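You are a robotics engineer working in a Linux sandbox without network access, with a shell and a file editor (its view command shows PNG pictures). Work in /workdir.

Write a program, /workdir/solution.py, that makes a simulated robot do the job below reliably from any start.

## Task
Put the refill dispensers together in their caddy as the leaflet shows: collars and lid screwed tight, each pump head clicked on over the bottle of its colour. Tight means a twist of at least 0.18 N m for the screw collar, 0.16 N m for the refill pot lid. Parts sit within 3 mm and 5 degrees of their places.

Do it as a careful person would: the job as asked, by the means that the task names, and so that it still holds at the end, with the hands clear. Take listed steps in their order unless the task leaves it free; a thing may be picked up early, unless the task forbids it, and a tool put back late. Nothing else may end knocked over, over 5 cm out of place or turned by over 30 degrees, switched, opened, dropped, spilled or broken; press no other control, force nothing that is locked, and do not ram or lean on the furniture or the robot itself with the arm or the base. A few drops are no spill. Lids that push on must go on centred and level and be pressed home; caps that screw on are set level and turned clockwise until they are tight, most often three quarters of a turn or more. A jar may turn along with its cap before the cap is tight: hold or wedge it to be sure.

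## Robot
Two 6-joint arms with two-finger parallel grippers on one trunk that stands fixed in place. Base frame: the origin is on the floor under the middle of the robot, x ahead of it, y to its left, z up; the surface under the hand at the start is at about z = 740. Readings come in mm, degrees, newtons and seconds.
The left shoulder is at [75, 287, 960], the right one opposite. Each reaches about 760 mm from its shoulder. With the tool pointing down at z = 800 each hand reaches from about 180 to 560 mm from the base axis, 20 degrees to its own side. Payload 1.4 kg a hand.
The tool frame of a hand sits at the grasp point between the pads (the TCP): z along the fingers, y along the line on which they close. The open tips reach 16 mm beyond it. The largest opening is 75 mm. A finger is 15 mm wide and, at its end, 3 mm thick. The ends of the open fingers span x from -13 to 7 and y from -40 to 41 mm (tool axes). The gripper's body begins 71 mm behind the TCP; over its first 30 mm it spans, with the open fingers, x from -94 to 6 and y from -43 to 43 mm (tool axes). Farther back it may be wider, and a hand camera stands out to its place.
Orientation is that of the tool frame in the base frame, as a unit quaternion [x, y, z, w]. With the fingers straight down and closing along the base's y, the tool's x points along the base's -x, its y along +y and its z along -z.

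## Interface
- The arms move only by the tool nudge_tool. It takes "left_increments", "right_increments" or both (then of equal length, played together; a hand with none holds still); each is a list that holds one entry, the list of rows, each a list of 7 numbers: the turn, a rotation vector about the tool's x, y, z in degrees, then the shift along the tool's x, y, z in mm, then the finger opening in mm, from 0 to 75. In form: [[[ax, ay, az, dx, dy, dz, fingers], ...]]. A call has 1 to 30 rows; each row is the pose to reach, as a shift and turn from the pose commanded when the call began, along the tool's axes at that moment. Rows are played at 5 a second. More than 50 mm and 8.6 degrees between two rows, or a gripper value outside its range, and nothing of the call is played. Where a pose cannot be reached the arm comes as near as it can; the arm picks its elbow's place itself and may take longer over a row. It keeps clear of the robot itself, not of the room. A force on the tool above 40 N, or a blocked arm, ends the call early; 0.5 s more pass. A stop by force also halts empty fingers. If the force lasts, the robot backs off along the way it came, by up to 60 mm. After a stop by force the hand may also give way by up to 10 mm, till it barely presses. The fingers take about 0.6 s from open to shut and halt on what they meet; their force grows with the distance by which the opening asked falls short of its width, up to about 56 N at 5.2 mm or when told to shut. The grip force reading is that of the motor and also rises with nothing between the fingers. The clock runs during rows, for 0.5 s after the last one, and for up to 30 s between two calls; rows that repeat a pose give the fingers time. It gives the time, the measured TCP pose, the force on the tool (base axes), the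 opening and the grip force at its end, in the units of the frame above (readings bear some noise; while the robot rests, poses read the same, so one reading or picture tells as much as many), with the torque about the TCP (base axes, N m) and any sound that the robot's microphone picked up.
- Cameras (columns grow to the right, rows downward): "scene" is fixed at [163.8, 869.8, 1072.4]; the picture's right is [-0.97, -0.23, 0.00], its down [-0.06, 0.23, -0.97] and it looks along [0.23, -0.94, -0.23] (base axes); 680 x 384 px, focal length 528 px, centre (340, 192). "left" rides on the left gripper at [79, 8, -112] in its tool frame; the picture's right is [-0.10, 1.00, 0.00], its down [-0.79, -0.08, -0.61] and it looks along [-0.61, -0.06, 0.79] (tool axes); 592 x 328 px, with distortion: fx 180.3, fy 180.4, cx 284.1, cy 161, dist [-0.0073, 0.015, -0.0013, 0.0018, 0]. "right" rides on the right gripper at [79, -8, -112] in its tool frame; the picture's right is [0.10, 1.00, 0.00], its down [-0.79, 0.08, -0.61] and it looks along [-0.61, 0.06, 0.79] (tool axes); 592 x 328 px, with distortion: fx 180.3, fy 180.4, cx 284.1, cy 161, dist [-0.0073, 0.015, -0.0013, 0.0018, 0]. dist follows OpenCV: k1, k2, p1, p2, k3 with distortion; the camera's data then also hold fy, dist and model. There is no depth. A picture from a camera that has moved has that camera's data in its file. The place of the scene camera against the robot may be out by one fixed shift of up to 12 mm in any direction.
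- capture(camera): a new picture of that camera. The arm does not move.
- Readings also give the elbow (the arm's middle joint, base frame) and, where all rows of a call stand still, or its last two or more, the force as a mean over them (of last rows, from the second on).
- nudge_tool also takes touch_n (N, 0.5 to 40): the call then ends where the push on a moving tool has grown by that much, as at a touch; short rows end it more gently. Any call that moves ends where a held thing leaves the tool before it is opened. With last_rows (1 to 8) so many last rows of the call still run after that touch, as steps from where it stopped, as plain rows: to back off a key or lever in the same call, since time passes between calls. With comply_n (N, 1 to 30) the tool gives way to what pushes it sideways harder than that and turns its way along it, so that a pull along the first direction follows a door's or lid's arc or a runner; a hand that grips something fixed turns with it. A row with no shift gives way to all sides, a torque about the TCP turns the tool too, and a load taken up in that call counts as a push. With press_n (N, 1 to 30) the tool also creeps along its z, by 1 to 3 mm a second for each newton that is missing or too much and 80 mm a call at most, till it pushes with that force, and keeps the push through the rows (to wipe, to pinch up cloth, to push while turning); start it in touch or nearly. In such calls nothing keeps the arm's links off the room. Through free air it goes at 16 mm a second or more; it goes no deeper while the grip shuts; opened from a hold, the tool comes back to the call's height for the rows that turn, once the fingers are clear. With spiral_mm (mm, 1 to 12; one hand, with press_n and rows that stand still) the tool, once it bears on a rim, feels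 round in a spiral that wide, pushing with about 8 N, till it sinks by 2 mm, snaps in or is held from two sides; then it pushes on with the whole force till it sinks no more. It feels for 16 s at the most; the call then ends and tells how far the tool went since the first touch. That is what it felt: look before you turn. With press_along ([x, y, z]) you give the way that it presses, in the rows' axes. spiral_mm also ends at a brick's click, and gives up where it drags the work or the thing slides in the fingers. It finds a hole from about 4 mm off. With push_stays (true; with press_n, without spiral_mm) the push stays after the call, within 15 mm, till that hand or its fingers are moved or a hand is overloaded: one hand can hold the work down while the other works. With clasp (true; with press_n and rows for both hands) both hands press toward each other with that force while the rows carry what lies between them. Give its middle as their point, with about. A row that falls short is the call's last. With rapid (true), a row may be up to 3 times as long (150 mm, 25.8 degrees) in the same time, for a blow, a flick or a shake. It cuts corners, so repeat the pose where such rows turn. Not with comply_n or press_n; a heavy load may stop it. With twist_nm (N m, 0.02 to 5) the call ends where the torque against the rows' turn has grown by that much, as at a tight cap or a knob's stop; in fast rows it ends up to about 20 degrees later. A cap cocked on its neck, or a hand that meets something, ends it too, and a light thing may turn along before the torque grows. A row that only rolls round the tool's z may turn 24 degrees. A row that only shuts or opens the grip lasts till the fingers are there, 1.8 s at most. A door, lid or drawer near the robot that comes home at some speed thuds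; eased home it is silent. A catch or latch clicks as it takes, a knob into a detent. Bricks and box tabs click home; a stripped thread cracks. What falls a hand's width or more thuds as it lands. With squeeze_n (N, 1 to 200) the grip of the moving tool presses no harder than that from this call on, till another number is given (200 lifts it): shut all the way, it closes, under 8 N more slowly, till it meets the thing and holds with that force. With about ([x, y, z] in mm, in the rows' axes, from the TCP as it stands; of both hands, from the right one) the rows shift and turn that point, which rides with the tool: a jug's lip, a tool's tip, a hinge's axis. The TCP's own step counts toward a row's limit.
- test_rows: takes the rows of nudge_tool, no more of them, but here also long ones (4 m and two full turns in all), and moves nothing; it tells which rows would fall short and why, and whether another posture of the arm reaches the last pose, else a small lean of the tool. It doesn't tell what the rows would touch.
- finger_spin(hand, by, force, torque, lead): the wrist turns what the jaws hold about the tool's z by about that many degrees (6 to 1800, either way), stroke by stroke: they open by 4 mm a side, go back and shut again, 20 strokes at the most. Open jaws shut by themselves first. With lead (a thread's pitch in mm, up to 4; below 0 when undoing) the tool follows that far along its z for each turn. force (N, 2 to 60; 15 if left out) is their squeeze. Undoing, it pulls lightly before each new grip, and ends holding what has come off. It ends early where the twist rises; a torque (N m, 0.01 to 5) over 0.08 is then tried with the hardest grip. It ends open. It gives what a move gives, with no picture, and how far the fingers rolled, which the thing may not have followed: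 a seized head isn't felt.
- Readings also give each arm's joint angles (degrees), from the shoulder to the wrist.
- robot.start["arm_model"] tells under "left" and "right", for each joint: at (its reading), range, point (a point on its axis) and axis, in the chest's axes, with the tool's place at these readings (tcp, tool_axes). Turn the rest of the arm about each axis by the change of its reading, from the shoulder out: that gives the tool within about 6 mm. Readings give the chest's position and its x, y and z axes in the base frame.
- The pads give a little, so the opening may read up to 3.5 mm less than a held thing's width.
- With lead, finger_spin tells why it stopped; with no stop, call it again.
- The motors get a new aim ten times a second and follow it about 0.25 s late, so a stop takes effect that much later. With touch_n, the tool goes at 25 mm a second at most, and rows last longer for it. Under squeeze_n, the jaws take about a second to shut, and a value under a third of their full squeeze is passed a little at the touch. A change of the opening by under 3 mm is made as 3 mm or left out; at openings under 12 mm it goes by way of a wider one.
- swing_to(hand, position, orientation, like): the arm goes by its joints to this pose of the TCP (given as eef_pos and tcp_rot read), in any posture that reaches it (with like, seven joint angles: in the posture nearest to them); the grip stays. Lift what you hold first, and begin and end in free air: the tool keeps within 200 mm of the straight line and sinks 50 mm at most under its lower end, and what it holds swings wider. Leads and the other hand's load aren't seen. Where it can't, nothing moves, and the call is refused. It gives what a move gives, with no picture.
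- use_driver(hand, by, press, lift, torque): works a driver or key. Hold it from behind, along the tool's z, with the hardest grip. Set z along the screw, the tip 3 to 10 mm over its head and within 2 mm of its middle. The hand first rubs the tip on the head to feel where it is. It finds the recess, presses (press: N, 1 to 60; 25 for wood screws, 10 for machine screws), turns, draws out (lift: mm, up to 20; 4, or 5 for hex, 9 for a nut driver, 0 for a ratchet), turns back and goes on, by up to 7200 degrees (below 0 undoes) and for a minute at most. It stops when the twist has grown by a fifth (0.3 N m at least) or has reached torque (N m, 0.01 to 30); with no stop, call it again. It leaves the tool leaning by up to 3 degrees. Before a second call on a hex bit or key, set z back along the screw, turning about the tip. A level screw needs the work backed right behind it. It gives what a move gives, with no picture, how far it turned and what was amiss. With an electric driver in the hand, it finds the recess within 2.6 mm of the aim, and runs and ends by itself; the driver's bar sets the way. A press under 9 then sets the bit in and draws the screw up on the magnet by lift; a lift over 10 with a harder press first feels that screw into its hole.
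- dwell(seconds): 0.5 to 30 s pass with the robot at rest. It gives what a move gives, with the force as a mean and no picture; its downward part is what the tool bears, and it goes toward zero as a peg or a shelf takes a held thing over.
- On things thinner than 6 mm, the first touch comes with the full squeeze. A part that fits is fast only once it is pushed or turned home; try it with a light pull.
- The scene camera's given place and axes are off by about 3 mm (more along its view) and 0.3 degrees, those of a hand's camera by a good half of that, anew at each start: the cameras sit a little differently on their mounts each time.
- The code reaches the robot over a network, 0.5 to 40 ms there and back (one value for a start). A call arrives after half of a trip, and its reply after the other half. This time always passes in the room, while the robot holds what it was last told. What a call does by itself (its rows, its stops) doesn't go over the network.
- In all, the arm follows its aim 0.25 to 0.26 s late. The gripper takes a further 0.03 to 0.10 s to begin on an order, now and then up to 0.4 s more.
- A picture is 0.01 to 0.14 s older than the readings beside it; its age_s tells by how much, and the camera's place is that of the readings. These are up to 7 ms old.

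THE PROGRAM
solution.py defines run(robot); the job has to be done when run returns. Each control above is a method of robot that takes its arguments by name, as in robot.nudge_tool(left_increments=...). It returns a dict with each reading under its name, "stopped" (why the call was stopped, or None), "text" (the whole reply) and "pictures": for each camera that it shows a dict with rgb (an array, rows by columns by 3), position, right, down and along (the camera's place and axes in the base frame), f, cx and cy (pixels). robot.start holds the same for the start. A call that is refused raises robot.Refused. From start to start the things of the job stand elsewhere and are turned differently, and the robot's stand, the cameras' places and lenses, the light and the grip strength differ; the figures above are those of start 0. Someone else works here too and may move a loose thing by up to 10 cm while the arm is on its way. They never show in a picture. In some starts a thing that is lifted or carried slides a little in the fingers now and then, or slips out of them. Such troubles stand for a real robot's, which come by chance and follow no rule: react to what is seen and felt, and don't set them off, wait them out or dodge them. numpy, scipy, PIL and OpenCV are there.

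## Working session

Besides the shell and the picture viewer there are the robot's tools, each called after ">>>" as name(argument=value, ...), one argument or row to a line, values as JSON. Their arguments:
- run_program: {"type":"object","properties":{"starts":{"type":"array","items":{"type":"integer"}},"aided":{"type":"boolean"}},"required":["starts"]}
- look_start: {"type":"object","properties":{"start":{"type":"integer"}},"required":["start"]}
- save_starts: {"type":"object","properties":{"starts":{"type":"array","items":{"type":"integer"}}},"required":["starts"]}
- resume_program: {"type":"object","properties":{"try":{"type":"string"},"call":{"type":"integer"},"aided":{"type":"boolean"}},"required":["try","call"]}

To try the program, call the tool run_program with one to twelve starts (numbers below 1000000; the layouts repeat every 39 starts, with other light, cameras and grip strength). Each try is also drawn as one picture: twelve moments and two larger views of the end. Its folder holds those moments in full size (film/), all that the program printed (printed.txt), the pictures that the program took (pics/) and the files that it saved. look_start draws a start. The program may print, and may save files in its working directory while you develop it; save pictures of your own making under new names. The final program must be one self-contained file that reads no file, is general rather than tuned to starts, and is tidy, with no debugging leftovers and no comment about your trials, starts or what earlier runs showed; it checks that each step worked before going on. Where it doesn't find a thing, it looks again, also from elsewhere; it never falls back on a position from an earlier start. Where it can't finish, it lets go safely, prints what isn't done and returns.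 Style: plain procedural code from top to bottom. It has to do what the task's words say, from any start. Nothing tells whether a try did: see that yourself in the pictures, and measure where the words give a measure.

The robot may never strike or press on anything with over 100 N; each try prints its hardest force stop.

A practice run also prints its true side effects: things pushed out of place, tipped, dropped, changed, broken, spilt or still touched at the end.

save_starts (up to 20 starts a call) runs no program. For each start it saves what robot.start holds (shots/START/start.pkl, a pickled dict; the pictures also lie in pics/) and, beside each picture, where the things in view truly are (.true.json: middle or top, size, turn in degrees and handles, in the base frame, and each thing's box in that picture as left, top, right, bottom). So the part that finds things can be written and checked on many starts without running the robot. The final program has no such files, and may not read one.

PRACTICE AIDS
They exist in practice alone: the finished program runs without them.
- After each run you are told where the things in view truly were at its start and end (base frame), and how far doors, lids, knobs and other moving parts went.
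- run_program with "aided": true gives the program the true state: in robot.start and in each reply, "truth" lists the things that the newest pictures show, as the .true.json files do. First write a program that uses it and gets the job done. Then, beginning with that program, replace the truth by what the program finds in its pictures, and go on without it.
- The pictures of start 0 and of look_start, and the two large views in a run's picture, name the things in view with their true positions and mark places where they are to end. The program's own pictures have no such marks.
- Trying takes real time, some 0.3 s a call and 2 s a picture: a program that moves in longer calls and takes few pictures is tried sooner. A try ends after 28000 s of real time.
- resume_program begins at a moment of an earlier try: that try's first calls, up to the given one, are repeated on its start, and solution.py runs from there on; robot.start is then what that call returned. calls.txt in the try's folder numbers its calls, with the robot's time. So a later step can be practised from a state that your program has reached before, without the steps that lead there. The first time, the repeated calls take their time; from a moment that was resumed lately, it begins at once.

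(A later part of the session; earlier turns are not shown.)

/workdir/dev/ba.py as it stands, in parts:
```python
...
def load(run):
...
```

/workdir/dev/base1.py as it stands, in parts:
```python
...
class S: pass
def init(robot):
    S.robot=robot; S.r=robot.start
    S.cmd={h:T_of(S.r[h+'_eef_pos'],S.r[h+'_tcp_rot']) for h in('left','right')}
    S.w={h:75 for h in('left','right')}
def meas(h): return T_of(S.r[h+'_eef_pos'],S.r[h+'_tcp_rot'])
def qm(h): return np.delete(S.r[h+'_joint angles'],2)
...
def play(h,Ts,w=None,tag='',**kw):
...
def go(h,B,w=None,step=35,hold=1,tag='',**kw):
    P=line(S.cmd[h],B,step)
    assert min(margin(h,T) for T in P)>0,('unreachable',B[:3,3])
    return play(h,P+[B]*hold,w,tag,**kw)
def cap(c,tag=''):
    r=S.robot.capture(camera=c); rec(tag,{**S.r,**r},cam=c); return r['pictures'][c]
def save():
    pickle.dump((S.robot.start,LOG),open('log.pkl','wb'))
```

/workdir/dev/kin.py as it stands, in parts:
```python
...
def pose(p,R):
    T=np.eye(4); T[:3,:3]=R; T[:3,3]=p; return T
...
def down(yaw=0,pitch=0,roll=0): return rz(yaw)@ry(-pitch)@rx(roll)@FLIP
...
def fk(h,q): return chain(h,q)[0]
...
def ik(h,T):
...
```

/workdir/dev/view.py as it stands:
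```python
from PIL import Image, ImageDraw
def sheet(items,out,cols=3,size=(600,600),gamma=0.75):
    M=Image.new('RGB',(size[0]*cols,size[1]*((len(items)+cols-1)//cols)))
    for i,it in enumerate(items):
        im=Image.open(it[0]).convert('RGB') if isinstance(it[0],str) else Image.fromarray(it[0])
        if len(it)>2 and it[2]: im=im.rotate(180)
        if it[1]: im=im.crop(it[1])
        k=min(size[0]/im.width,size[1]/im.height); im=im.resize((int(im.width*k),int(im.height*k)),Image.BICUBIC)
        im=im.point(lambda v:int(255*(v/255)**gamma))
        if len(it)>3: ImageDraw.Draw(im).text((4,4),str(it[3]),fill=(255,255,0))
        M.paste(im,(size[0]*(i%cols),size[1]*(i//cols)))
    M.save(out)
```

View /workdir/tmp/a.png

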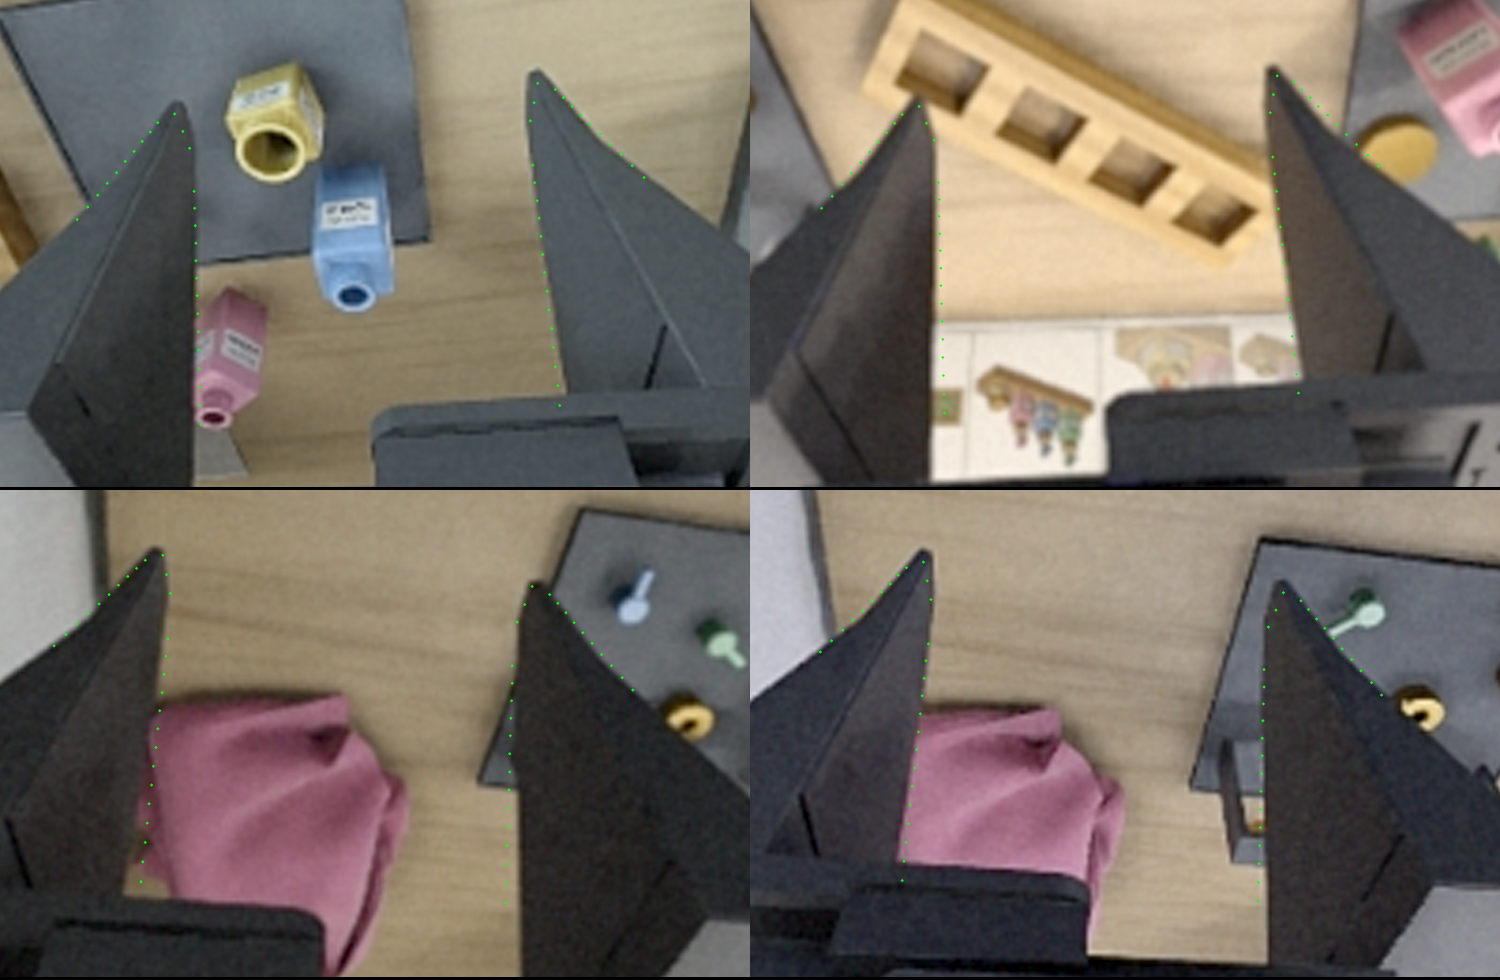

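```bash
cd /workdir; cat dev/kin.py dev/base1.py > solution.py; cat >> solution.py <<'E'
def run(robot):
    init(robot)
    h='left'
    T=pose([380,100,900],down(-20,15))
    go(h,T,hold=3); q0=ik(h,T)
    print('start',qm(h)-q0)
    for sg in (np.array([1,1,1,1,1,1]),):
      for k in list(range(1,9))+list(range(7,-9,-1))+list(range(-7,1)):
        q=q0+sg*k*.1; r=play(h,[fk(h,q)]*2); print(k,qm(h)-q0,meas(h)[:3,3]-T[:3,3],r['left_wrist_force'],r['left_ft_torque'])
    for rep in range(4):
        go(h,pose([380+40*np.cos(rep*2),100+40*np.sin(rep*2),930],down(-20+10*np.sin(rep*3),15)))
        go(h,T,hold=1); a=meas(h)[:3,3]-T[:3,3]; b=qm(h)-q0
        play(h,[fk(h,q0+x) for x in (.6,.6,-.5,-.5,.4,.4,-.3,-.3,.2,.2,-.1,0,0)]); print('dither',a,b,meas(h)[:3,3]-T[:3,3],qm(h)-q0)
    for rep in range(3):
        go(h,pose([380+40*np.cos(rep*2),100+40*np.sin(rep*2),930],down(-20+10*np.sin(rep*3),15)))
        go(h,pose([380,100,920],T[:3,:3])); o=[]
        for z in (910,905,900,895,890):
            B=pose([380,100,z],T[:3,:3]); go(h,B,step=2.5); o.append(meas(h)[:3,3]-B[:3,3])
        print('descend',np.array(o).ravel(),qm(h)-ik(h,B))
    r=robot.dwell(seconds=5); S.r=r; print(meas(h)[:3,3]-B[:3,3])
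    go(h,pose([350,100,950],down(0,0)))
    for w in (75,50,40,30,20,10,0):
        r=play(h,[S.cmd[h]]*4,w=w); cap(h); print(w,r['left_width'],r['left_gripper_force'])
    save()
E
```

```text
(no output)
```

>>> run_program(
  starts=[7],
)

```text
start 7: the program ran to its end; ended at 98 s after 82 calls; force stops 0; side effects: none; picture: runs/006_start7/film.png
truly, at the start (base frame, mm): bottle caddy middle [371.0, -110.0, 755.0], turned -171.0 degrees; cleanser dispenser middle [410.0, 135.0, 795.0], turned -90.0 degrees; pump insert middle [409.0, -259.0, 812.0], turned -88.0 degrees; toner dispenser middle [429.0, 283.0, 795.0], turned -95.0 degrees; pump insert middle [411.0, -329.0, 812.0], turned -88.0 degrees; lotion dispenser middle [521.0, 236.0, 787.0], turned 141.0 degrees; pump insert middle [413.0, -399.0, 812.0], turned -88.0 degrees; refill pot middle [320.0, 240.0, 776.0], turned -90.0 degrees; screw collar middle [308.0, -249.0, 756.0], turned -2.0 degrees; pump head middle [293.0, -388.0, 757.0], turned -53.0 degrees; screw collar middle [516.0, -405.0, 748.0], turned -37.0 degrees; pump head middle [509.0, -465.0, 749.0], turned 126.0 degrees; screw collar middle [519.0, -329.0, 748.0], turned -53.0 degrees; pump head middle [265.0, -255.0, 757.0], turned -166.0 degrees; refill pot lid middle [310.0, 143.0, 756.0], turned 163.0 degrees; bottle board middle [365.0, 200.0, 745.0], turned -90.0 degrees
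truly, at the end (base frame, mm): bottle caddy middle [371.0, -110.0, 755.0], turned -171.0 degrees; cleanser dispenser middle [410.0, 135.0, 795.0], turned -90.0 degrees; pump insert middle [409.0, -259.0, 812.0], turned -88.0 degrees; toner dispenser middle [429.0, 283.0, 795.0], turned -95.0 degrees; pump insert middle [411.0, -329.0, 812.0], turned -88.0 degrees; lotion dispenser middle [521.0, 236.0, 787.0], turned 141.0 degrees; pump insert middle [413.0, -399.0, 812.0], turned -88.0 degrees; refill pot middle [320.0, 240.0, 776.0], turned -90.0 degrees; screw collar middle [308.0, -249.0, 756.0], turned -2.0 degrees; pump head middle [293.0, -388.0, 757.0], turned -53.0 degrees; screw collar middle [516.0, -405.0, 748.0], turned -37.0 degrees; pump head middle [509.0, -465.0, 749.0], turned 126.0 degrees; screw collar middle [519.0, -329.0, 748.0], turned -53.0 degrees; pump head middle [265.0, -255.0, 757.0], turned -166.0 degrees; refill pot lid middle [310.0, 143.0, 756.0], turned 163.0 degrees; bottle board middle [365.0, 200.0, 745.0], turned -90.0 degrees
1.9] [0.1, 0.1, -0.7] [0.01, -0.03, 0.02]
-1 [-0.02  0.07  0.07 -0.06 -0.09 -0.12] [-0.1  0.2 -0.4] [0.1, -0.4, -0.3] [0.03, -0.01, 0.02]
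-2 [-0.02 -0.03 -0.03  0.04 -0.09 -0.12] [ 0.4 -0.1  0.2] [0.3, -0.2, -2.0] [0.02, -0.01, 0.04]
-3 [-0.12  0.07 -0.03 -0.06  0.01 -0.12] [ 0.8 -0.1  0.1] [0.8, -1.2, -1.3] [0.0, 0.0, 0.0]
-4 [-0.22  0.07 -0.33 -0.16 -0.39 -0.12] [ 2.7 -0.7  1.6] [0.3, -0.2, -1.6] [0.0, 0.0, 0.04]
-5 [-0.32 -0.13 -0.63 -0.46 -0.29 -0.12] [ 5.5 -1.4  3.8] [2.7, -2.7, 0.3] [0.02, 0.04, 0.0]
-6 [-0.52 -0.43 -0.53 -0.46 -0.39 -0.62] [ 5.7 -0.5  5.2] [-4.8, 1.7, -1.6] [0.03, 0.0, 0.11]
-7 [-0.42 -0.43 -0.83 -0.46 -0.39 -0.62] [ 6.8 -1.3  6.5] [-1.1, 0.8, -1.1] [-0.01, -0.02, 0.06]
-8 [-0.52 -0.43 -0.83 -0.56 -0.49 -0.62] [ 7.3 -1.5  7.1] [-0.6, -0.1, -2.0] [0.05, -0.01, -0.04]
-7 [-0.52 -0.53 -0.53 -0.86 -0.49 -0.62] [ 6.9 -1.6  6.2] [1.1, -1.8, 0.9] [0.03, -0.01, 0.0]
-6 [-0.42 -0.53 -0.53 -0.76 -0.39 -0.62] [ 6.4 -2.   6.2] [0.7, -0.6, -0.3] [0.0, -0.04, -0.03]
-5 [-0.42 -0.53 -0.63 -0.56 -0.49 -0.62] [ 5.9 -1.3  6. ] [-1.0, 0.3, 0.3] [0.01, -0.02, -0.01]
-4 [-0.22 -0.53 -0.23 -0.56 -0.39 -0.52] [ 4.1 -1.7  4.6] [-1.6, 2.4, -2.9] [-0.14, -0.04, -0.16]
-3 [-0.32 -0.43 -0.23 -0.16 -0.49 -0.52] [ 2.5 -0.1  3.6] [-1.0, 1.0, -0.3] [-0.03, -0.02, -0.02]
-2 [-0.22 -0.43 -0.23 -0.16 -0.49 -0.52] [ 2.3 -0.3  3.6] [1.9, -0.1, 0.2] [0.0, 0.04, -0.03]
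-1 [-0.22 -0.43  0.47 -0.36 -0.49 -0.52] [0.1 0.8 0.7] [1.7, -0.7, 0.0] [0.01, 0.03, -0.04]
0 [-0.02 -0.43  0.37 -0.16 -0.19 -0.12] [-0.9  0.2  0.8] [-1.3, 1.1, -0.1] [-0.04, 0.0, -0.02]
dither [ 2.6 -0.5  0. ] [-0.32  0.77 -1.13  0.64 -0.49 -0.52] [-1.2  0.1 -1.1] [ 0.08  0.17 -0.03  0.14  0.01 -0.02]
dither [-2.1  1.3 -0.6] [-0.02 -0.03  0.17  0.44 -0.09 -0.12] [-0.6  0.  -1. ] [ 0.08 -0.03  0.17 -0.06  0.01 -0.22]
dither [-1.3 -0.2  3. ] [ 0.18 -0.63  0.17  0.14  0.21  0.18] [ 0.5 -0.1  1.4] [-0.12  0.17 -0.53  0.44 -0.19 -0.02]
dither [ 1.2 -1.3 -0.4] [-0.02  0.77 -0.83  0.54 -0.09  0.08] [ 0.1 -0.3 -0.3] [-0.02  0.17 -0.23  0.24 -0.19 -0.12]
descend [-2.2 -0.7  0.7 -1.3 -0.9  2.  -0.9 -0.8  3.4 -0.2 -1.4  3.7 -0.9 -1.3  4. ] [ 0.08 -0.31 -0.48  0.77 -0.29  0.08]
descend [-0.6 -0.5  3.6 -0.8 -1.   3.2 -1.5 -0.3  2.6 -0.9 -0.9  3.  -0.9 -0.7  2.7] [ 0.08 -0.51  0.12  0.07 -0.29  0.08]
descend [-1.1  1.3  3.2 -1.   1.1  3.5 -0.2  1.   2.8  0.8  0.6  3.6 -0.5  0.7  2.9] [ 0.08 -0.41 -0.08  0.47  0.21 -0.02]
[-0.6  0.9  2.9]
75 74.9 0.1
50 49.9 0.2
40 40.0 0.1
30 29.9 0.1
20 20.0 0.1
10 9.9 0.1
0 0.0 40.6
```

```bash
cd /workdir
mkdir -p src; cat > src/10_geometry.py <<'E'
"""Puts the refill dispensers together in their caddy.

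Lengths are in mm and angles in degrees; poses are 4 x 4 matrices in the base frame.
"""
import itertools
from types import SimpleNamespace

import cv2
import numpy as np
from scipy.optimize import least_squares
from scipy.spatial.transform import Rotation

TABLE = 740.0
UP = np.array([0.0, 0.0, 1.0])
SIDE = {"left": 1.0, "right": -1.0}
JOINT_RANGE = np.array([[-148, 173], [-88, 118], [18, 175], [-88, 88], [2, 178], [-118, 118]], float)
TOOL_DOWN = np.diag([-1.0, 1.0, -1.0])
WRIST_TO_TCP = np.array([-44.0, 0.0, -166.3])

S = SimpleNamespace()  # the robot, its readings and calibration, and what is known of the things


# ---------------------------------------------------------------- geometry and kinematics

def rot_x(a):
    c, s = np.cos(np.radians(a)), np.sin(np.radians(a))
    return np.array([[1, 0, 0], [0, c, -s], [0, s, c]])


def rot_y(a):
    c, s = np.cos(np.radians(a)), np.sin(np.radians(a))
    return np.array([[c, 0, s], [0, 1, 0], [-s, 0, c]])


def rot_z(a):
    c, s = np.cos(np.radians(a)), np.sin(np.radians(a))
    return np.array([[c, -s, 0], [s, c, 0], [0, 0, 1]])


def rot(vector):
    return cv2.Rodrigues(np.radians(np.asarray(vector, float)))[0]


def rot_vector(R):
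    return Rotation.from_matrix(R).as_rotvec(degrees=True)


def pose(position, R=np.eye(3)):
    T = np.eye(4)
    T[:3, :3], T[:3, 3] = R, position
    return T


def inverse(T):
    return pose(-T[:3, 3] @ T[:3, :3], T[:3, :3].T)


def apply(T, points):
    return np.asarray(points, float) @ T[:3, :3].T + T[:3, 3]


def moved(T, step):
    """T shifted by step[:3] and turned about its own origin by step[3:], along the outer axes."""
    return pose(T[:3, 3] + step[:3], rot(step[3:]) @ T[:3, :3])


def difference(A, B):
    """The step that takes B to A."""
    return np.r_[A[:3, 3] - B[:3, 3], rot_vector(A[:3, :3] @ B[:3, :3].T)]


def raised(T, height):
    return pose(T[:3, 3] + UP * height, T[:3, :3])


def turned(T, centre, vector):
    R = rot(vector)
    return pose(centre + R @ (T[:3, 3] - centre), R @ T[:3, :3])


def unit(v):
    return v / np.maximum(np.linalg.norm(v, axis=-1, keepdims=True), 1e-9)


def wrap(angle, period=360.0):
    return (angle + period / 2) % period - period / 2


def bearing(v):
    return np.degrees(np.arctan2(v[1], v[0]))


def heading(angle):
    return rot_z(angle)[:, 0]


def tilt_of(T):
    return np.degrees(np.arccos(np.clip(T[2, 2], -1, 1)))


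def tool_axes(yaw, pitch=0.0, roll=0.0):
    """Fingers down with the camera behind them as seen along yaw; pitch swings them forward."""
    return rot_z(yaw) @ rot_y(-pitch) @ rot_x(roll) @ TOOL_DOWN


def shoulder(hand):
    return np.array([60.0, 300.0 * SIDE[hand], 960.0])


def arm_chain(hand, q):
    """The tool's pose, and a point on each joint's axis with the direction of that axis."""
    s = SIDE[hand]
    R1 = rot_z(-s * q[0])
    R2 = R1 @ rot_y(q[1])
    R3 = R2 @ rot_y(q[2] - 90)
    R4 = R3 @ rot_y(q[3] - 90)
    R5 = R4 @ rot_x(s * (q[4] - 90))
    R6 = R5 @ rot_z(s * q[5])
    points = np.cumsum([shoulder(hand), R1 @ [20, 0, 0], R2 @ [0, 0, 264], R3 @ [245, 0, 60],
                        R4 @ [0, 0, -74], [0, 0, 0]], axis=0)
    axes = np.array([-s * UP, R1[:, 1], R1[:, 1], R1[:, 1], s * R4[:, 0], s * R5[:, 2]])
    return pose(points[5] + R6 @ WRIST_TO_TCP, R6 @ TOOL_DOWN), points, axes


def forward(hand, q):
    return arm_chain(hand, q)[0]


def jacobian(hand, q, point=None):
    """The step of the tool, or of a point that rides with it, for one degree of each joint."""
    T, points, axes = arm_chain(hand, q)
    lever = (T[:3, 3] if point is None else point) - points
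    return np.vstack([np.radians(np.cross(axes, lever)).T, axes.T])


def joints_for(hand, T):
    """The joint angles for a tool pose, or None where it is too far away."""
    s = SIDE[hand]
    R6 = T[:3, :3] @ TOOL_DOWN
    wrist = T[:3, 3] - R6 @ WRIST_TO_TCP - shoulder(hand)
    azimuth = bearing(wrist)
    M = rot_z(-azimuth) @ R6
    pitch = np.arctan2(M[0, 2], M[2, 2])
    x = np.hypot(wrist[0], wrist[1]) - 20 + 74 * np.sin(pitch)
    z = wrist[2] + 74 * np.cos(pitch)
    upper, fore = 264.0, np.hypot(245, 60)
    cosine = (x * x + z * z - upper ** 2 - fore ** 2) / (2 * upper * fore)
    if abs(cosine) > 1:
        return None
    bend = np.arccos(cosine)
    lift = np.arctan2(x, z) - np.arctan2(fore * np.sin(bend), upper + fore * cosine)
    elbow = bend + np.arctan2(60, 245)
    q = np.degrees([0, lift, elbow, pitch - lift - elbow + np.pi,
                    np.pi / 2 - s * np.arcsin(np.clip(M[1, 2], -1, 1)), s * np.arctan2(M[1, 0], M[1, 1])])
    q[0] = -s * azimuth
    return q


def joint_room(hand, T):
    """How many degrees the joint nearest to its end has left at this tool pose."""
    q = joints_for(hand, T)
    if q is None:
        return -90.0
    q = q - S.zero[hand]
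    return min((q - JOINT_RANGE[:, 0]).min(), (JOINT_RANGE[:, 1] - q).min())


E
cat > src/20_shapes.py <<'E'
# ---------------------------------------------------------------- shapes

def box(x, y, z0, z1, cx=0.0, cy=0.0):
    return False, np.array([cx - x, cy - y, z0], float), np.array([cx + x, cy + y, z1], float)


def drum(radius, z0, z1):
    return True, np.array([-radius, -radius, z0], float), np.array([radius, radius, z1], float)


POCKETS = (-93.0, -31.0, 31.0, 93.0)
POCKET_HALF = 20.55
POCKET_FLOOR = 4.0
CADDY_TOP = 30.0
RACK_Y, RACK_TOP = 65.0, 98.0
RACK_HOLES = (-70.0, 0.0, 70.0)

# Each thing's origin is the middle of its foot. The caddy's logo and a head's nozzle face -y.
SOLIDS = {
    "caddy": [box(128, 38, 0, CADDY_TOP)],
    "bottle": [box(20, 20, 0, 80), drum(11.5, 80, 94)],
    "pot": [box(20, 20, 0, 44), drum(18.5, 44, 56)],
    "lid": [drum(22, 0, 16)],
    "collar": [drum(15, 0, 17)],
    "head": [drum(9, 0, 18), box(3.3, 9, 11.5, 17.5, cy=-17)],
    "insert": [drum(2, 0, 64), drum(6, 64, 80), drum(11, 80, 82), drum(6, 82, 97), drum(3, 97, 109)],
    "tray": [box(110, 100, 0, 11)],
    "rack": [box(115, 110, 0, 11), box(100, 13, 92, RACK_TOP, cy=RACK_Y),
             box(3, 13, 11, 92, -97, RACK_Y), box(3, 13, 11, 92, 97, RACK_Y)],
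}


def line_edge(a, b, count):
    """Samples of an edge: a point and the edge's direction in each row."""
    a, b = np.array(a, float), np.array(b, float)
    along = np.linspace(0.1, 0.9, count)[:, None]
    return np.c_[a + along * (b - a), np.tile(unit(b - a), (count, 1))]


def ring_edge(radius, z, count):
    a = np.arange(count) * 2 * np.pi / count
    c, s = np.cos(a), np.sin(a)
    return np.c_[radius * c, radius * s, np.full(count, float(z)), -s, c, np.zeros(count)]


def frame_edge(x, y, z, gap, cx=0.0):
    corners = [(cx - x, -y, z), (cx + x, -y, z), (cx + x, y, z), (cx - x, y, z)]
    return np.vstack([line_edge(corners[i - 1], corners[i], int((x if i % 2 else y) * 2 / gap)) for i in range(4)])


def flank_edges(radius, z0, z1, eye, count):
    """The two sides of a drum as the eye sees them."""
    spread = np.degrees(np.arccos(min(1.0, radius / max(np.hypot(*eye[:2]), 1e-6))))
    feet = [radius * heading(bearing(eye) + s * spread) for s in (-1, 1)]
    return np.vstack([line_edge(p + UP * z0, p + UP * z1, count) for p in feet])


def outline(kind, eye):
    """The edges that show of a thing from an eye given in its own frame."""
    if kind == "caddy":
        edges = [frame_edge(POCKET_HALF, POCKET_HALF, CADDY_TOP, 6, cx) for cx in POCKETS]
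        edges += [frame_edge(128, 38, CADDY_TOP, 9)]
    edges = np.vstack(edges)
    return edges[~is_hidden(eye, edges[:, :3], kind, -0.4)]


def is_hidden(eye, points, kind, grow):
    """Which points a thing, grown by a margin, hides from the eye; all in the thing's frame."""
    ray = points - eye
    ray = np.where(np.abs(ray) < 1e-9, 1e-9, ray)
    hidden = np.zeros(len(points), bool)
    for is_round, low, high in SOLIDS[kind]:
        t0, t1 = (low - grow - eye) / ray, (high + grow - eye) / ray
        near, far = np.minimum(t0, t1).max(1), np.maximum(t0, t1).min(1)
        if is_round:
            a, b = (ray[:, :2] ** 2).sum(1), ray[:, :2] @ eye[:2]
            root = np.sqrt(np.maximum(b * b - a * (eye[:2] @ eye[:2] - (high[0] + grow) ** 2), 0))
            near, far = np.maximum(near, (-b - root) / a), np.minimum(far, (-b + root) / a)
        hidden |= (near < far) & (near < 1) & (far > 0)
    return hidden


def finger_corners(side, opening):
    """Two convex pieces of a finger in the tool frame: its tip and its root."""
    def level(z, front, thick):
        return [(x, side * (opening / 2 + t), z) for x, t in ((7, 0), (7, thick), (front, 0), (front, 3))]
    return (np.array(level(16, -6, 3) + level(-20, -42, 11)),
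            np.array(level(-20, -42, 11) + level(-48, -74, 19) + level(-62, -94, 24) + level(-70, -94, 24)))


E
cat > src/30_vision.py <<'E'
# ---------------------------------------------------------------- pictures

def camera_pose(view):
    hand = view.hand
    return forward(hand, view.q + S.zero[hand]) @ S.mount[hand]


def project(lens, camera, points):
    """The pixels of points for a camera at that pose; what lies behind it lands outside the picture."""
    local = (points - camera[:3, 3]) @ camera[:3, :3]
    depth = np.maximum(local[..., 2], 1.0)
    x, y = local[..., 0] / depth, local[..., 1] / depth
    r2 = np.minimum(x * x + y * y, 5.0)
    k1, k2, p1, p2 = lens["dist"][:4]
    gain = 1 + r2 * (k1 + k2 * r2)
    u = x * gain + 2 * p1 * x * y + p2 * (r2 + 2 * x * x)
    v = y * gain + 2 * p2 * x * y + p1 * (r2 + 2 * y * y)
    return np.stack([lens["f"] * u + lens["cx"], lens["fy"] * v + lens["cy"]], -1) - 0.5


def free_of_gripper(hand, lens, opening):
    """The part of a hand's picture that its own gripper leaves free."""
    mask = np.full(lens["rgb"].shape[:2], 255, np.uint8)
    s, half = SIDE[hand], opening / 2
    pieces = [*finger_corners(1, opening), *finger_corners(-1, opening),
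              np.array(list(itertools.product((-90, 4), (-44, 44), (-72, -100)))),
              np.array(list(itertools.product((-75, -14), (-32, 32), (-100, -150)))),
              np.array(list(itertools.product((-26, 5), (s * (half - 31), s * (half + 20)), (-59, -72))))]
    for corners in pieces:
        pixels = project(lens, S.mount[hand], corners)
        cv2.fillConvexPoly(mask, cv2.convexHull(np.round(pixels).astype(np.int32)), 0)
    return cv2.erode(mask, np.ones((7, 7), np.uint8), borderValue=0)


def make_view(hand, lens, q, opening):
    view = SimpleNamespace(hand=hand, lens=lens, q=q, image=lens["rgb"].astype(np.float32),
                           free=free_of_gripper(hand, lens, opening))
    view.camera = camera_pose(view)
    return view


def sample(image, pixels, method=cv2.INTER_LINEAR):
    grid = pixels.astype(np.float32).reshape(-1, pixels.shape[-2], 2)
    values = cv2.remap(image, grid, None, method)
    return values.reshape(pixels.shape[:-1] + image.shape[2:])


def top_view(view, z, xs, ys):
    """The picture laid on a level plane, rows along x and columns along y, and where it is valid."""
    grid = np.stack(np.broadcast_arrays(xs[:, None], ys[None, :], float(z)), -1)
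    pixels = project(view.lens, view.camera, grid)
    steep = unit(view.camera[:3, 3] - grid)[..., 2] > 0.3
    return sample(view.image, pixels), (sample(view.free, pixels) == 255) & steep


def visible_edges(view, thing, T, others):
    """Edge samples of a thing at pose T that the view shows: local points, pixels and normals."""
    eye = view.camera[:3, 3]
    edges = outline(thing.kind, apply(inverse(T), eye))
    points = apply(T, edges[:, :3])
    pixels = project(view.lens, view.camera, points)
    along = unit(project(view.lens, view.camera, points + edges[:, 3:] @ T[:3, :3].T) - pixels)
    seen = sample(view.free, pixels) == 255
    for other in others:
        into = inverse(other.T)
        seen &= ~is_hidden(apply(into, eye), apply(into, points), other.kind, other.halo)
    return edges[seen, :3], pixels[seen], np.c_[-along[seen, 1], along[seen, 0]]


def nearest_edges(image, pixels, normals, reach):
    """How far along each normal the picture has an edge, and how strong it is."""
    steps = np.arange(-reach - 1, reach + 1.01, 0.5)
    across = pixels[:, None] + steps[None, :, None] * normals[:, None]
    along = np.c_[normals[:, 1], -normals[:, 0]][:, None]
    profile = sum(sample(image, across + k * along, cv2.INTER_CUBIC) for k in (-1, 0, 1)) / 3
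    slope = np.linalg.norm(profile[:, 3:] - profile[:, :-3], axis=2)
    places = (steps[3:] + steps[:-3]) / 2
    is_peak = (slope[:, 1:-1] >= slope[:, :-2]) & (slope[:, 1:-1] > slope[:, 2:])
    merit = is_peak * np.sqrt(slope[:, 1:-1]) * np.exp(-0.5 * (places[1:-1] / (0.8 * reach)) ** 2)
    row, k = np.arange(len(pixels)), merit.argmax(1) + 1
    a, b, c = slope[row, k - 1], slope[row, k], slope[row, k + 1]
    offset = places[k] + 0.5 * np.clip(0.5 * (a - c) / np.minimum(a - 2 * b + c, -1e-6), -0.5, 0.5)
    return offset, b * (merit.max(1) > 0)


def fit_edges(thing, T, views, spread, reaches=(3, 2, 2), others=(), prior=None):
    """Moves pose T till the thing's edges lie on those of the views; spread limits each freedom."""
    prior = T if prior is None else prior
    stiffness = np.diag(1 / np.asarray(spread, float) ** 2)
    for reach in reaches:
        slopes, misses, weights = [np.zeros((0, 6))], [np.zeros(0)], [np.zeros(0)]
        for view in views:
            points, pixels, normals = visible_edges(view, thing, T, others)
            if len(points):
                offset, strength = nearest_edges(view.image, pixels, normals, reach)
                nudged = np.array([apply(moved(T, 0.01 * e), points) for e in np.eye(6)])
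                slopes.append(100 * ((project(view.lens, view.camera, nudged) - pixels) * normals).sum(2).T)
                misses.append(offset)
                weights.append(np.clip(strength / 22, 0, 1) ** 2)
        A, miss, weight = np.vstack(slopes), np.concatenate(misses), np.concatenate(weights)
        step, pull = np.zeros(6), stiffness @ difference(prior, T)
        for scale in (reach / 2, reach / 3, reach / 5, reach / 5):
            w = weight / (1 + ((miss - A @ step) / scale) ** 2) / 0.5 ** 2
            information = A.T @ (A * w[:, None])
            step = np.linalg.solve(information + stiffness, A.T @ (w * miss) + pull)
        T = moved(T, step)
    agree = (np.abs(miss - A @ step) < 0.8) * np.sqrt(weight)
    return SimpleNamespace(T=T, information=information, count=len(miss), match=agree.sum() / max(len(miss), 1))


def caddy_guesses(view):
    """Level poses at which the view shows something like the row of dark pockets, best first."""
    step = 2.5
    xs, ys = np.arange(130, 720, step), np.arange(-400, 480, step)
    image, valid = top_view(view, TABLE + CADDY_TOP, xs, ys)
    wooden = cv2.blur((image[..., 0] > 1.2 * image[..., 2]).astype(np.float32), (3, 3)) > 0.8
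    light = cv2.GaussianBlur(np.log(image.mean(2) + 8), (0, 0), 1.0)
    slope = np.stack(np.gradient(light), -1)
    slope *= (cv2.erode((valid & wooden).astype(np.uint8), np.ones((3, 3), np.uint8))
              / (np.linalg.norm(slope, axis=2) + 0.06))[..., None]
    rims = np.vstack([frame_edge(POCKET_HALF, POCKET_HALF, 0, 2.5, cx) for cx in POCKETS])
    guesses = []
    for yaw in range(0, 180, 4):
        R = rot_z(yaw)
        cells = np.round(rims[:, :3] @ R.T / step).astype(int) + 48
        outward = np.cross(rims[:, 3:], UP) @ R.T
        score = 0
        for axis in range(2):
            kernel = np.zeros((97, 97), np.float32)
            np.add.at(kernel, (cells[:, 0], cells[:, 1]), outward[:, axis] / len(rims))
            score = score + cv2.filter2D(slope[..., axis], -1, kernel, borderType=cv2.BORDER_CONSTANT)
        for _ in range(3):
            i, j = np.unravel_index(score.argmax(), score.shape)
            guesses.append((score[i, j], pose([xs[i], ys[j], TABLE], R)))
            score[max(i - 10, 0):i + 11, max(j - 10, 0):j + 11] = 0
    guesses.sort(key=lambda guess: -guess[0])
    return guesses[:6]


E
cat > dev/lab.py <<'E'
import glob, pickle, sys, time, os, json
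for f in sorted(glob.glob('/workdir/src/*.py')): exec(compile(open(f).read(),f,'exec'))
sys.path.insert(0,'/workdir/dev')
from view import *
np.set_printoptions(precision=2, suppress=True, linewidth=200)
def T_of(p,q): return pose(p,Rotation.from_quat(q).as_matrix())
def camT(p):
    R=np.array([p['right'],p['down'],p['along']]).T; U,_,V=np.linalg.svd(R); return pose(p['position'],U@V)
def overlay(view,items,k=3,crop=None,others=()):
    im=cv2.resize(view.lens['rgb'],None,fx=k,fy=k,interpolation=cv2.INTER_CUBIC)
    cs,_=cv2.findContours(cv2.resize(view.free,None,fx=k,fy=k,interpolation=cv2.INTER_NEAREST),cv2.RETR_LIST,cv2.CHAIN_APPROX_NONE); cv2.drawContours(im,cs,-1,(0,0,255),1)
    allp=[]
    for th,T in items:
        P,uv,n=visible_edges(view,th,T,[o for o in others if o is not th])
        if not len(P): continue
        d,s=nearest_edges(view.image,uv,n,2); allp.append(uv)
        for a,e,q in zip(uv,d,s): cv2.circle(im,tuple(np.round((a+.5)*k-.5).astype(int)),1 if k<5 else 2,(0,255,0) if abs(e)<.6 and q>10 else (255,0,0),-1)
    if crop and allp:
        uv=np.vstack(allp); lo=np.maximum(uv.min(0)-crop,0)*k; hi=(uv.max(0)+crop)*k; im=im[int(lo[1]):int(hi[1]),int(lo[0]):int(hi[0])]
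    return np.ascontiguousarray(im[::-1,::-1])
def truths(st,L):
    TR={}
    for l in [st]+L:
        for t in l.get('truth',[]): TR[t['name'],tuple(t['centre'])]=t
    return list(TR.values())
E
cat > tmp/t.py <<'E'
exec(open('/workdir/dev/lab.py').read())
for run in('005_start7','005_start5','005_start3'):
    st,V0,g,par,HC=pickle.load(open(f'/workdir/tmp/gt_{run}.pkl','rb'))
    S.zero={h:np.zeros(6) for h in SIDE}; S.mount=HC
    cad=SimpleNamespace(kind='caddy'); out=[];its=[]; t0=time.time()
    for v0 in V0:
        v=make_view(v0['h'],v0['p'],v0['qq'],75); G=caddy_guesses(v)
        F=[fit_edges(cad,T,[v],[20,20,15,4,4,6],(6,4,3,2,2)) for s,T in G[:4]]; f=max(F,key=lambda f:f.match*f.count)
        out.append((v0['h'],v0['qq'],v0['dq'],v.camera,f,G[0][0]))
        if len(out)%9==0: its.append((overlay(v,[(cad,f.T)],2),None,0,f'{f.match:.2f} {f.count} {G[0][0]:.2f}'))
    print(run,time.time()-t0,g[:3])
    print(' '.join(f"{np.linalg.norm(f.T[:2,3]-g[:2]):.0f}:{f.match:.2f}:{f.count}" for *_,f,s in out))
    pickle.dump((out,g,HC),open(f'tmp/cf_{run}.pkl','wb'))
sheet(its,'tmp/a.png',cols=3,size=(640,355))
E
export OMP_NUM_THREADS=1 OPENBLAS_NUM_THREADS=1; python3 tmp/t.py
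```

```text
005_start7 29.966874599456787 [ 371.04 -109.89 -171.07]
403:0.27:160 27:0.99:149 45:0.97:168 28:0.99:133 48:0.98:120 43:0.76:136 40:0.81:141 43:0.77:140 44:0.78:135 63:0.76:128 70:0.80:153 552:0.24:143 32:0.99:139 40:0.95:168 82:0.50:162 87:0.48:163 85:0.49:164 88:0.48:166 57:0.75:156 46:0.97:168 19:0.99:122 476:0.27:150 33:0.98:151 175:0.38:166 189:0.42:167 136:0.33:103 140:0.31:111 35:0.97:162 30:0.98:158 34:0.96:159 93:0.74:143 50:0.70:108 15:0.77:168 46:0.97:134 45:0.97:137 45:0.97:137 378:0.29:168 138:0.58:139 122:0.59:109 41:0.96:83 26:0.78:127 121:0.75:146 119:0.73:146 117:0.74:144 117:0.74:146 215:0.31:168 32:0.98:140 24:0.97:152 535:0.36:140 31:0.98:167 52:0.97:161 54:0.97:163 54:0.98:164 53:0.97:161 114:0.62:162 89:0.29:134 9:0.97:164 278:0.30:167 50:0.78:148 122:0.58:141 54:0.63:100 113:0.37:167 110:0.34:166 56:0.79:142 73:0.71:132 8:0.99:164 9:0.98:155 8:0.96:145 52:0.77:144 53:0.79:143 53:0.77:147 53:0.79:148 7:0.97:158 272:0.30:166 123:0.51:139 51:0.77:152 9:0.96:165 9:0.97:168 8:0.96:168 9:0.97:168 9:0.97:168 51:0.77:145 7:0.98:156 15:0.99:147 55:0.76:143 8:0.96:168 48:0.77:153 49:0.78:151 48:0.79:154 49:0.78:158 10:0.98:139 109:0.54:148 55:0.76:142 70:0.74:141 6:0.96:168 7:0.98:162 7:0.98:159 7:0.97:157 7:0.98:157 7:0.97:164 54:0.74:133 47:0.76:157 47:0.75:146 13:0.97:154 5:0.96:46 121:0.29:155 597:0.46:168 603:0.51:152
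005_start5 30.670857906341553 [443.06  61.95 -94.54]
133:0.51:135 8:1.00:160 442:0.46:168 5:0.92:167 17:1.00:139 6:0.97:148 6:0.98:142 7:0.98:138 7:0.97:144 7:0.94:168 6:0.95:168 14:0.93:168 10:1.00:147 14:0.99:164 14:0.97:155 14:0.95:155 14:0.96:155 14:0.96:155 9:0.96:162 16:0.99:126 2:0.97:133 220:0.38:167 8:0.96:149 18:0.92:168 18:0.95:168 17:0.95:168 16:0.96:168 8:0.99:165 6:0.94:168 116:0.64:152 7:0.93:117 14:0.93:168 13:0.98:148 12:0.98:150 13:0.97:134 12:0.98:133 65:0.78:156 10:0.94:134 11:0.98:146 4:0.95:96 10:0.96:154 128:0.53:139 125:0.54:136 125:0.57:139 126:0.57:139 19:0.99:148 6:0.95:168 69:0.80:156 11:0.96:152 7:0.96:113 230:0.42:167 229:0.34:168 236:0.42:167 226:0.38:167 107:0.49:168 218:0.31:162 57:0.68:120 256:0.34:159 25:0.79:168 35:0.70:168 35:0.70:168 36:0.72:167 24:0.93:158 45:0.62:119 289:0.33:148 134:0.61:143 26:0.92:148 36:0.94:85 25:0.97:168 25:0.81:168 24:0.97:168 24:0.98:168 488:0.25:168 485:0.42:159 37:0.58:168 95:0.41:167 37:1.00:138 25:0.95:166 25:0.94:162 25:0.95:165 26:0.94:164 47:0.73:168 68:0.78:96 27:0.72:150 22:0.99:168 31:0.93:168 30:0.98:136 31:0.97:137 31:0.97:140 31:0.97:146 483:0.28:168 175:0.41:146 50:0.50:168 309:0.32:168 20:0.62:168 23:0.95:151 57:0.73:166 22:0.94:152 22:0.95:158 25:0.96:168 108:0.47:144 54:0.64:164 59:0.75:140 38:0.98:168 34:0.70:168 35:0.66:168 34:0.68:166 33:0.69:168
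005_start3 32.32508373260498 [406.1   44.09   9.46]
241:0.37:161 15:0.99:168 9:0.98:101 18:0.98:168 11:1.00:142 16:0.96:128 15:0.97:126 14:0.97:121 15:0.94:119 18:0.99:150 15:1.00:149 49:0.79:155 14:0.99:168 12:0.99:146 15:0.96:160 15:0.96:158 15:0.97:159 15:0.97:160 47:0.77:141 13:0.97:135 76:0.77:146 215:0.42:168 12:0.98:144 52:0.69:139 51:0.68:139 52:0.73:141 50:0.76:143 15:0.99:154 20:0.97:168 10:0.98:116 15:0.97:141 45:0.78:144 12:0.96:167 13:0.96:166 11:0.96:164 11:0.96:164 111:0.60:146 12:0.96:128 12:0.98:122 13:1.00:100 9:0.97:136 110:0.53:120 110:0.54:116 155:0.49:153 150:0.50:154 84:0.34:168 17:1.00:160 13:0.98:99 49:0.77:140 16:0.98:132 109:0.46:157 110:0.51:155 109:0.52:152 107:0.46:156 45:0.62:96 399:0.32:159 17:0.91:79 504:0.29:168 46:0.73:135 7:0.96:155 8:0.96:156 8:0.97:152 9:0.97:152 12:0.90:133 95:0.70:148 9:0.97:114 24:0.94:97 29:0.93:151 49:0.73:141 50:0.73:139 50:0.75:143 51:0.75:145 12:0.90:103 467:0.30:142 54:0.74:152 38:0.78:104 29:0.88:166 3:0.86:168 3:0.89:168 3:0.89:168 4:0.87:168 50:0.74:132 26:0.91:148 21:0.98:168 50:0.76:159 12:0.90:114 105:0.56:148 106:0.53:145 106:0.55:149 106:0.52:152 80:0.70:147 325:0.38:168 47:0.73:164 92:0.68:141 4:0.92:161 12:0.89:108 12:0.88:106 12:0.89:103 11:0.89:107 5:0.87:168 102:0.23:139 37:0.72:138 37:0.70:107 29:0.90:168 15:0.93:156 15:0.95:157 15:0.92:154 15:0.93:156
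```

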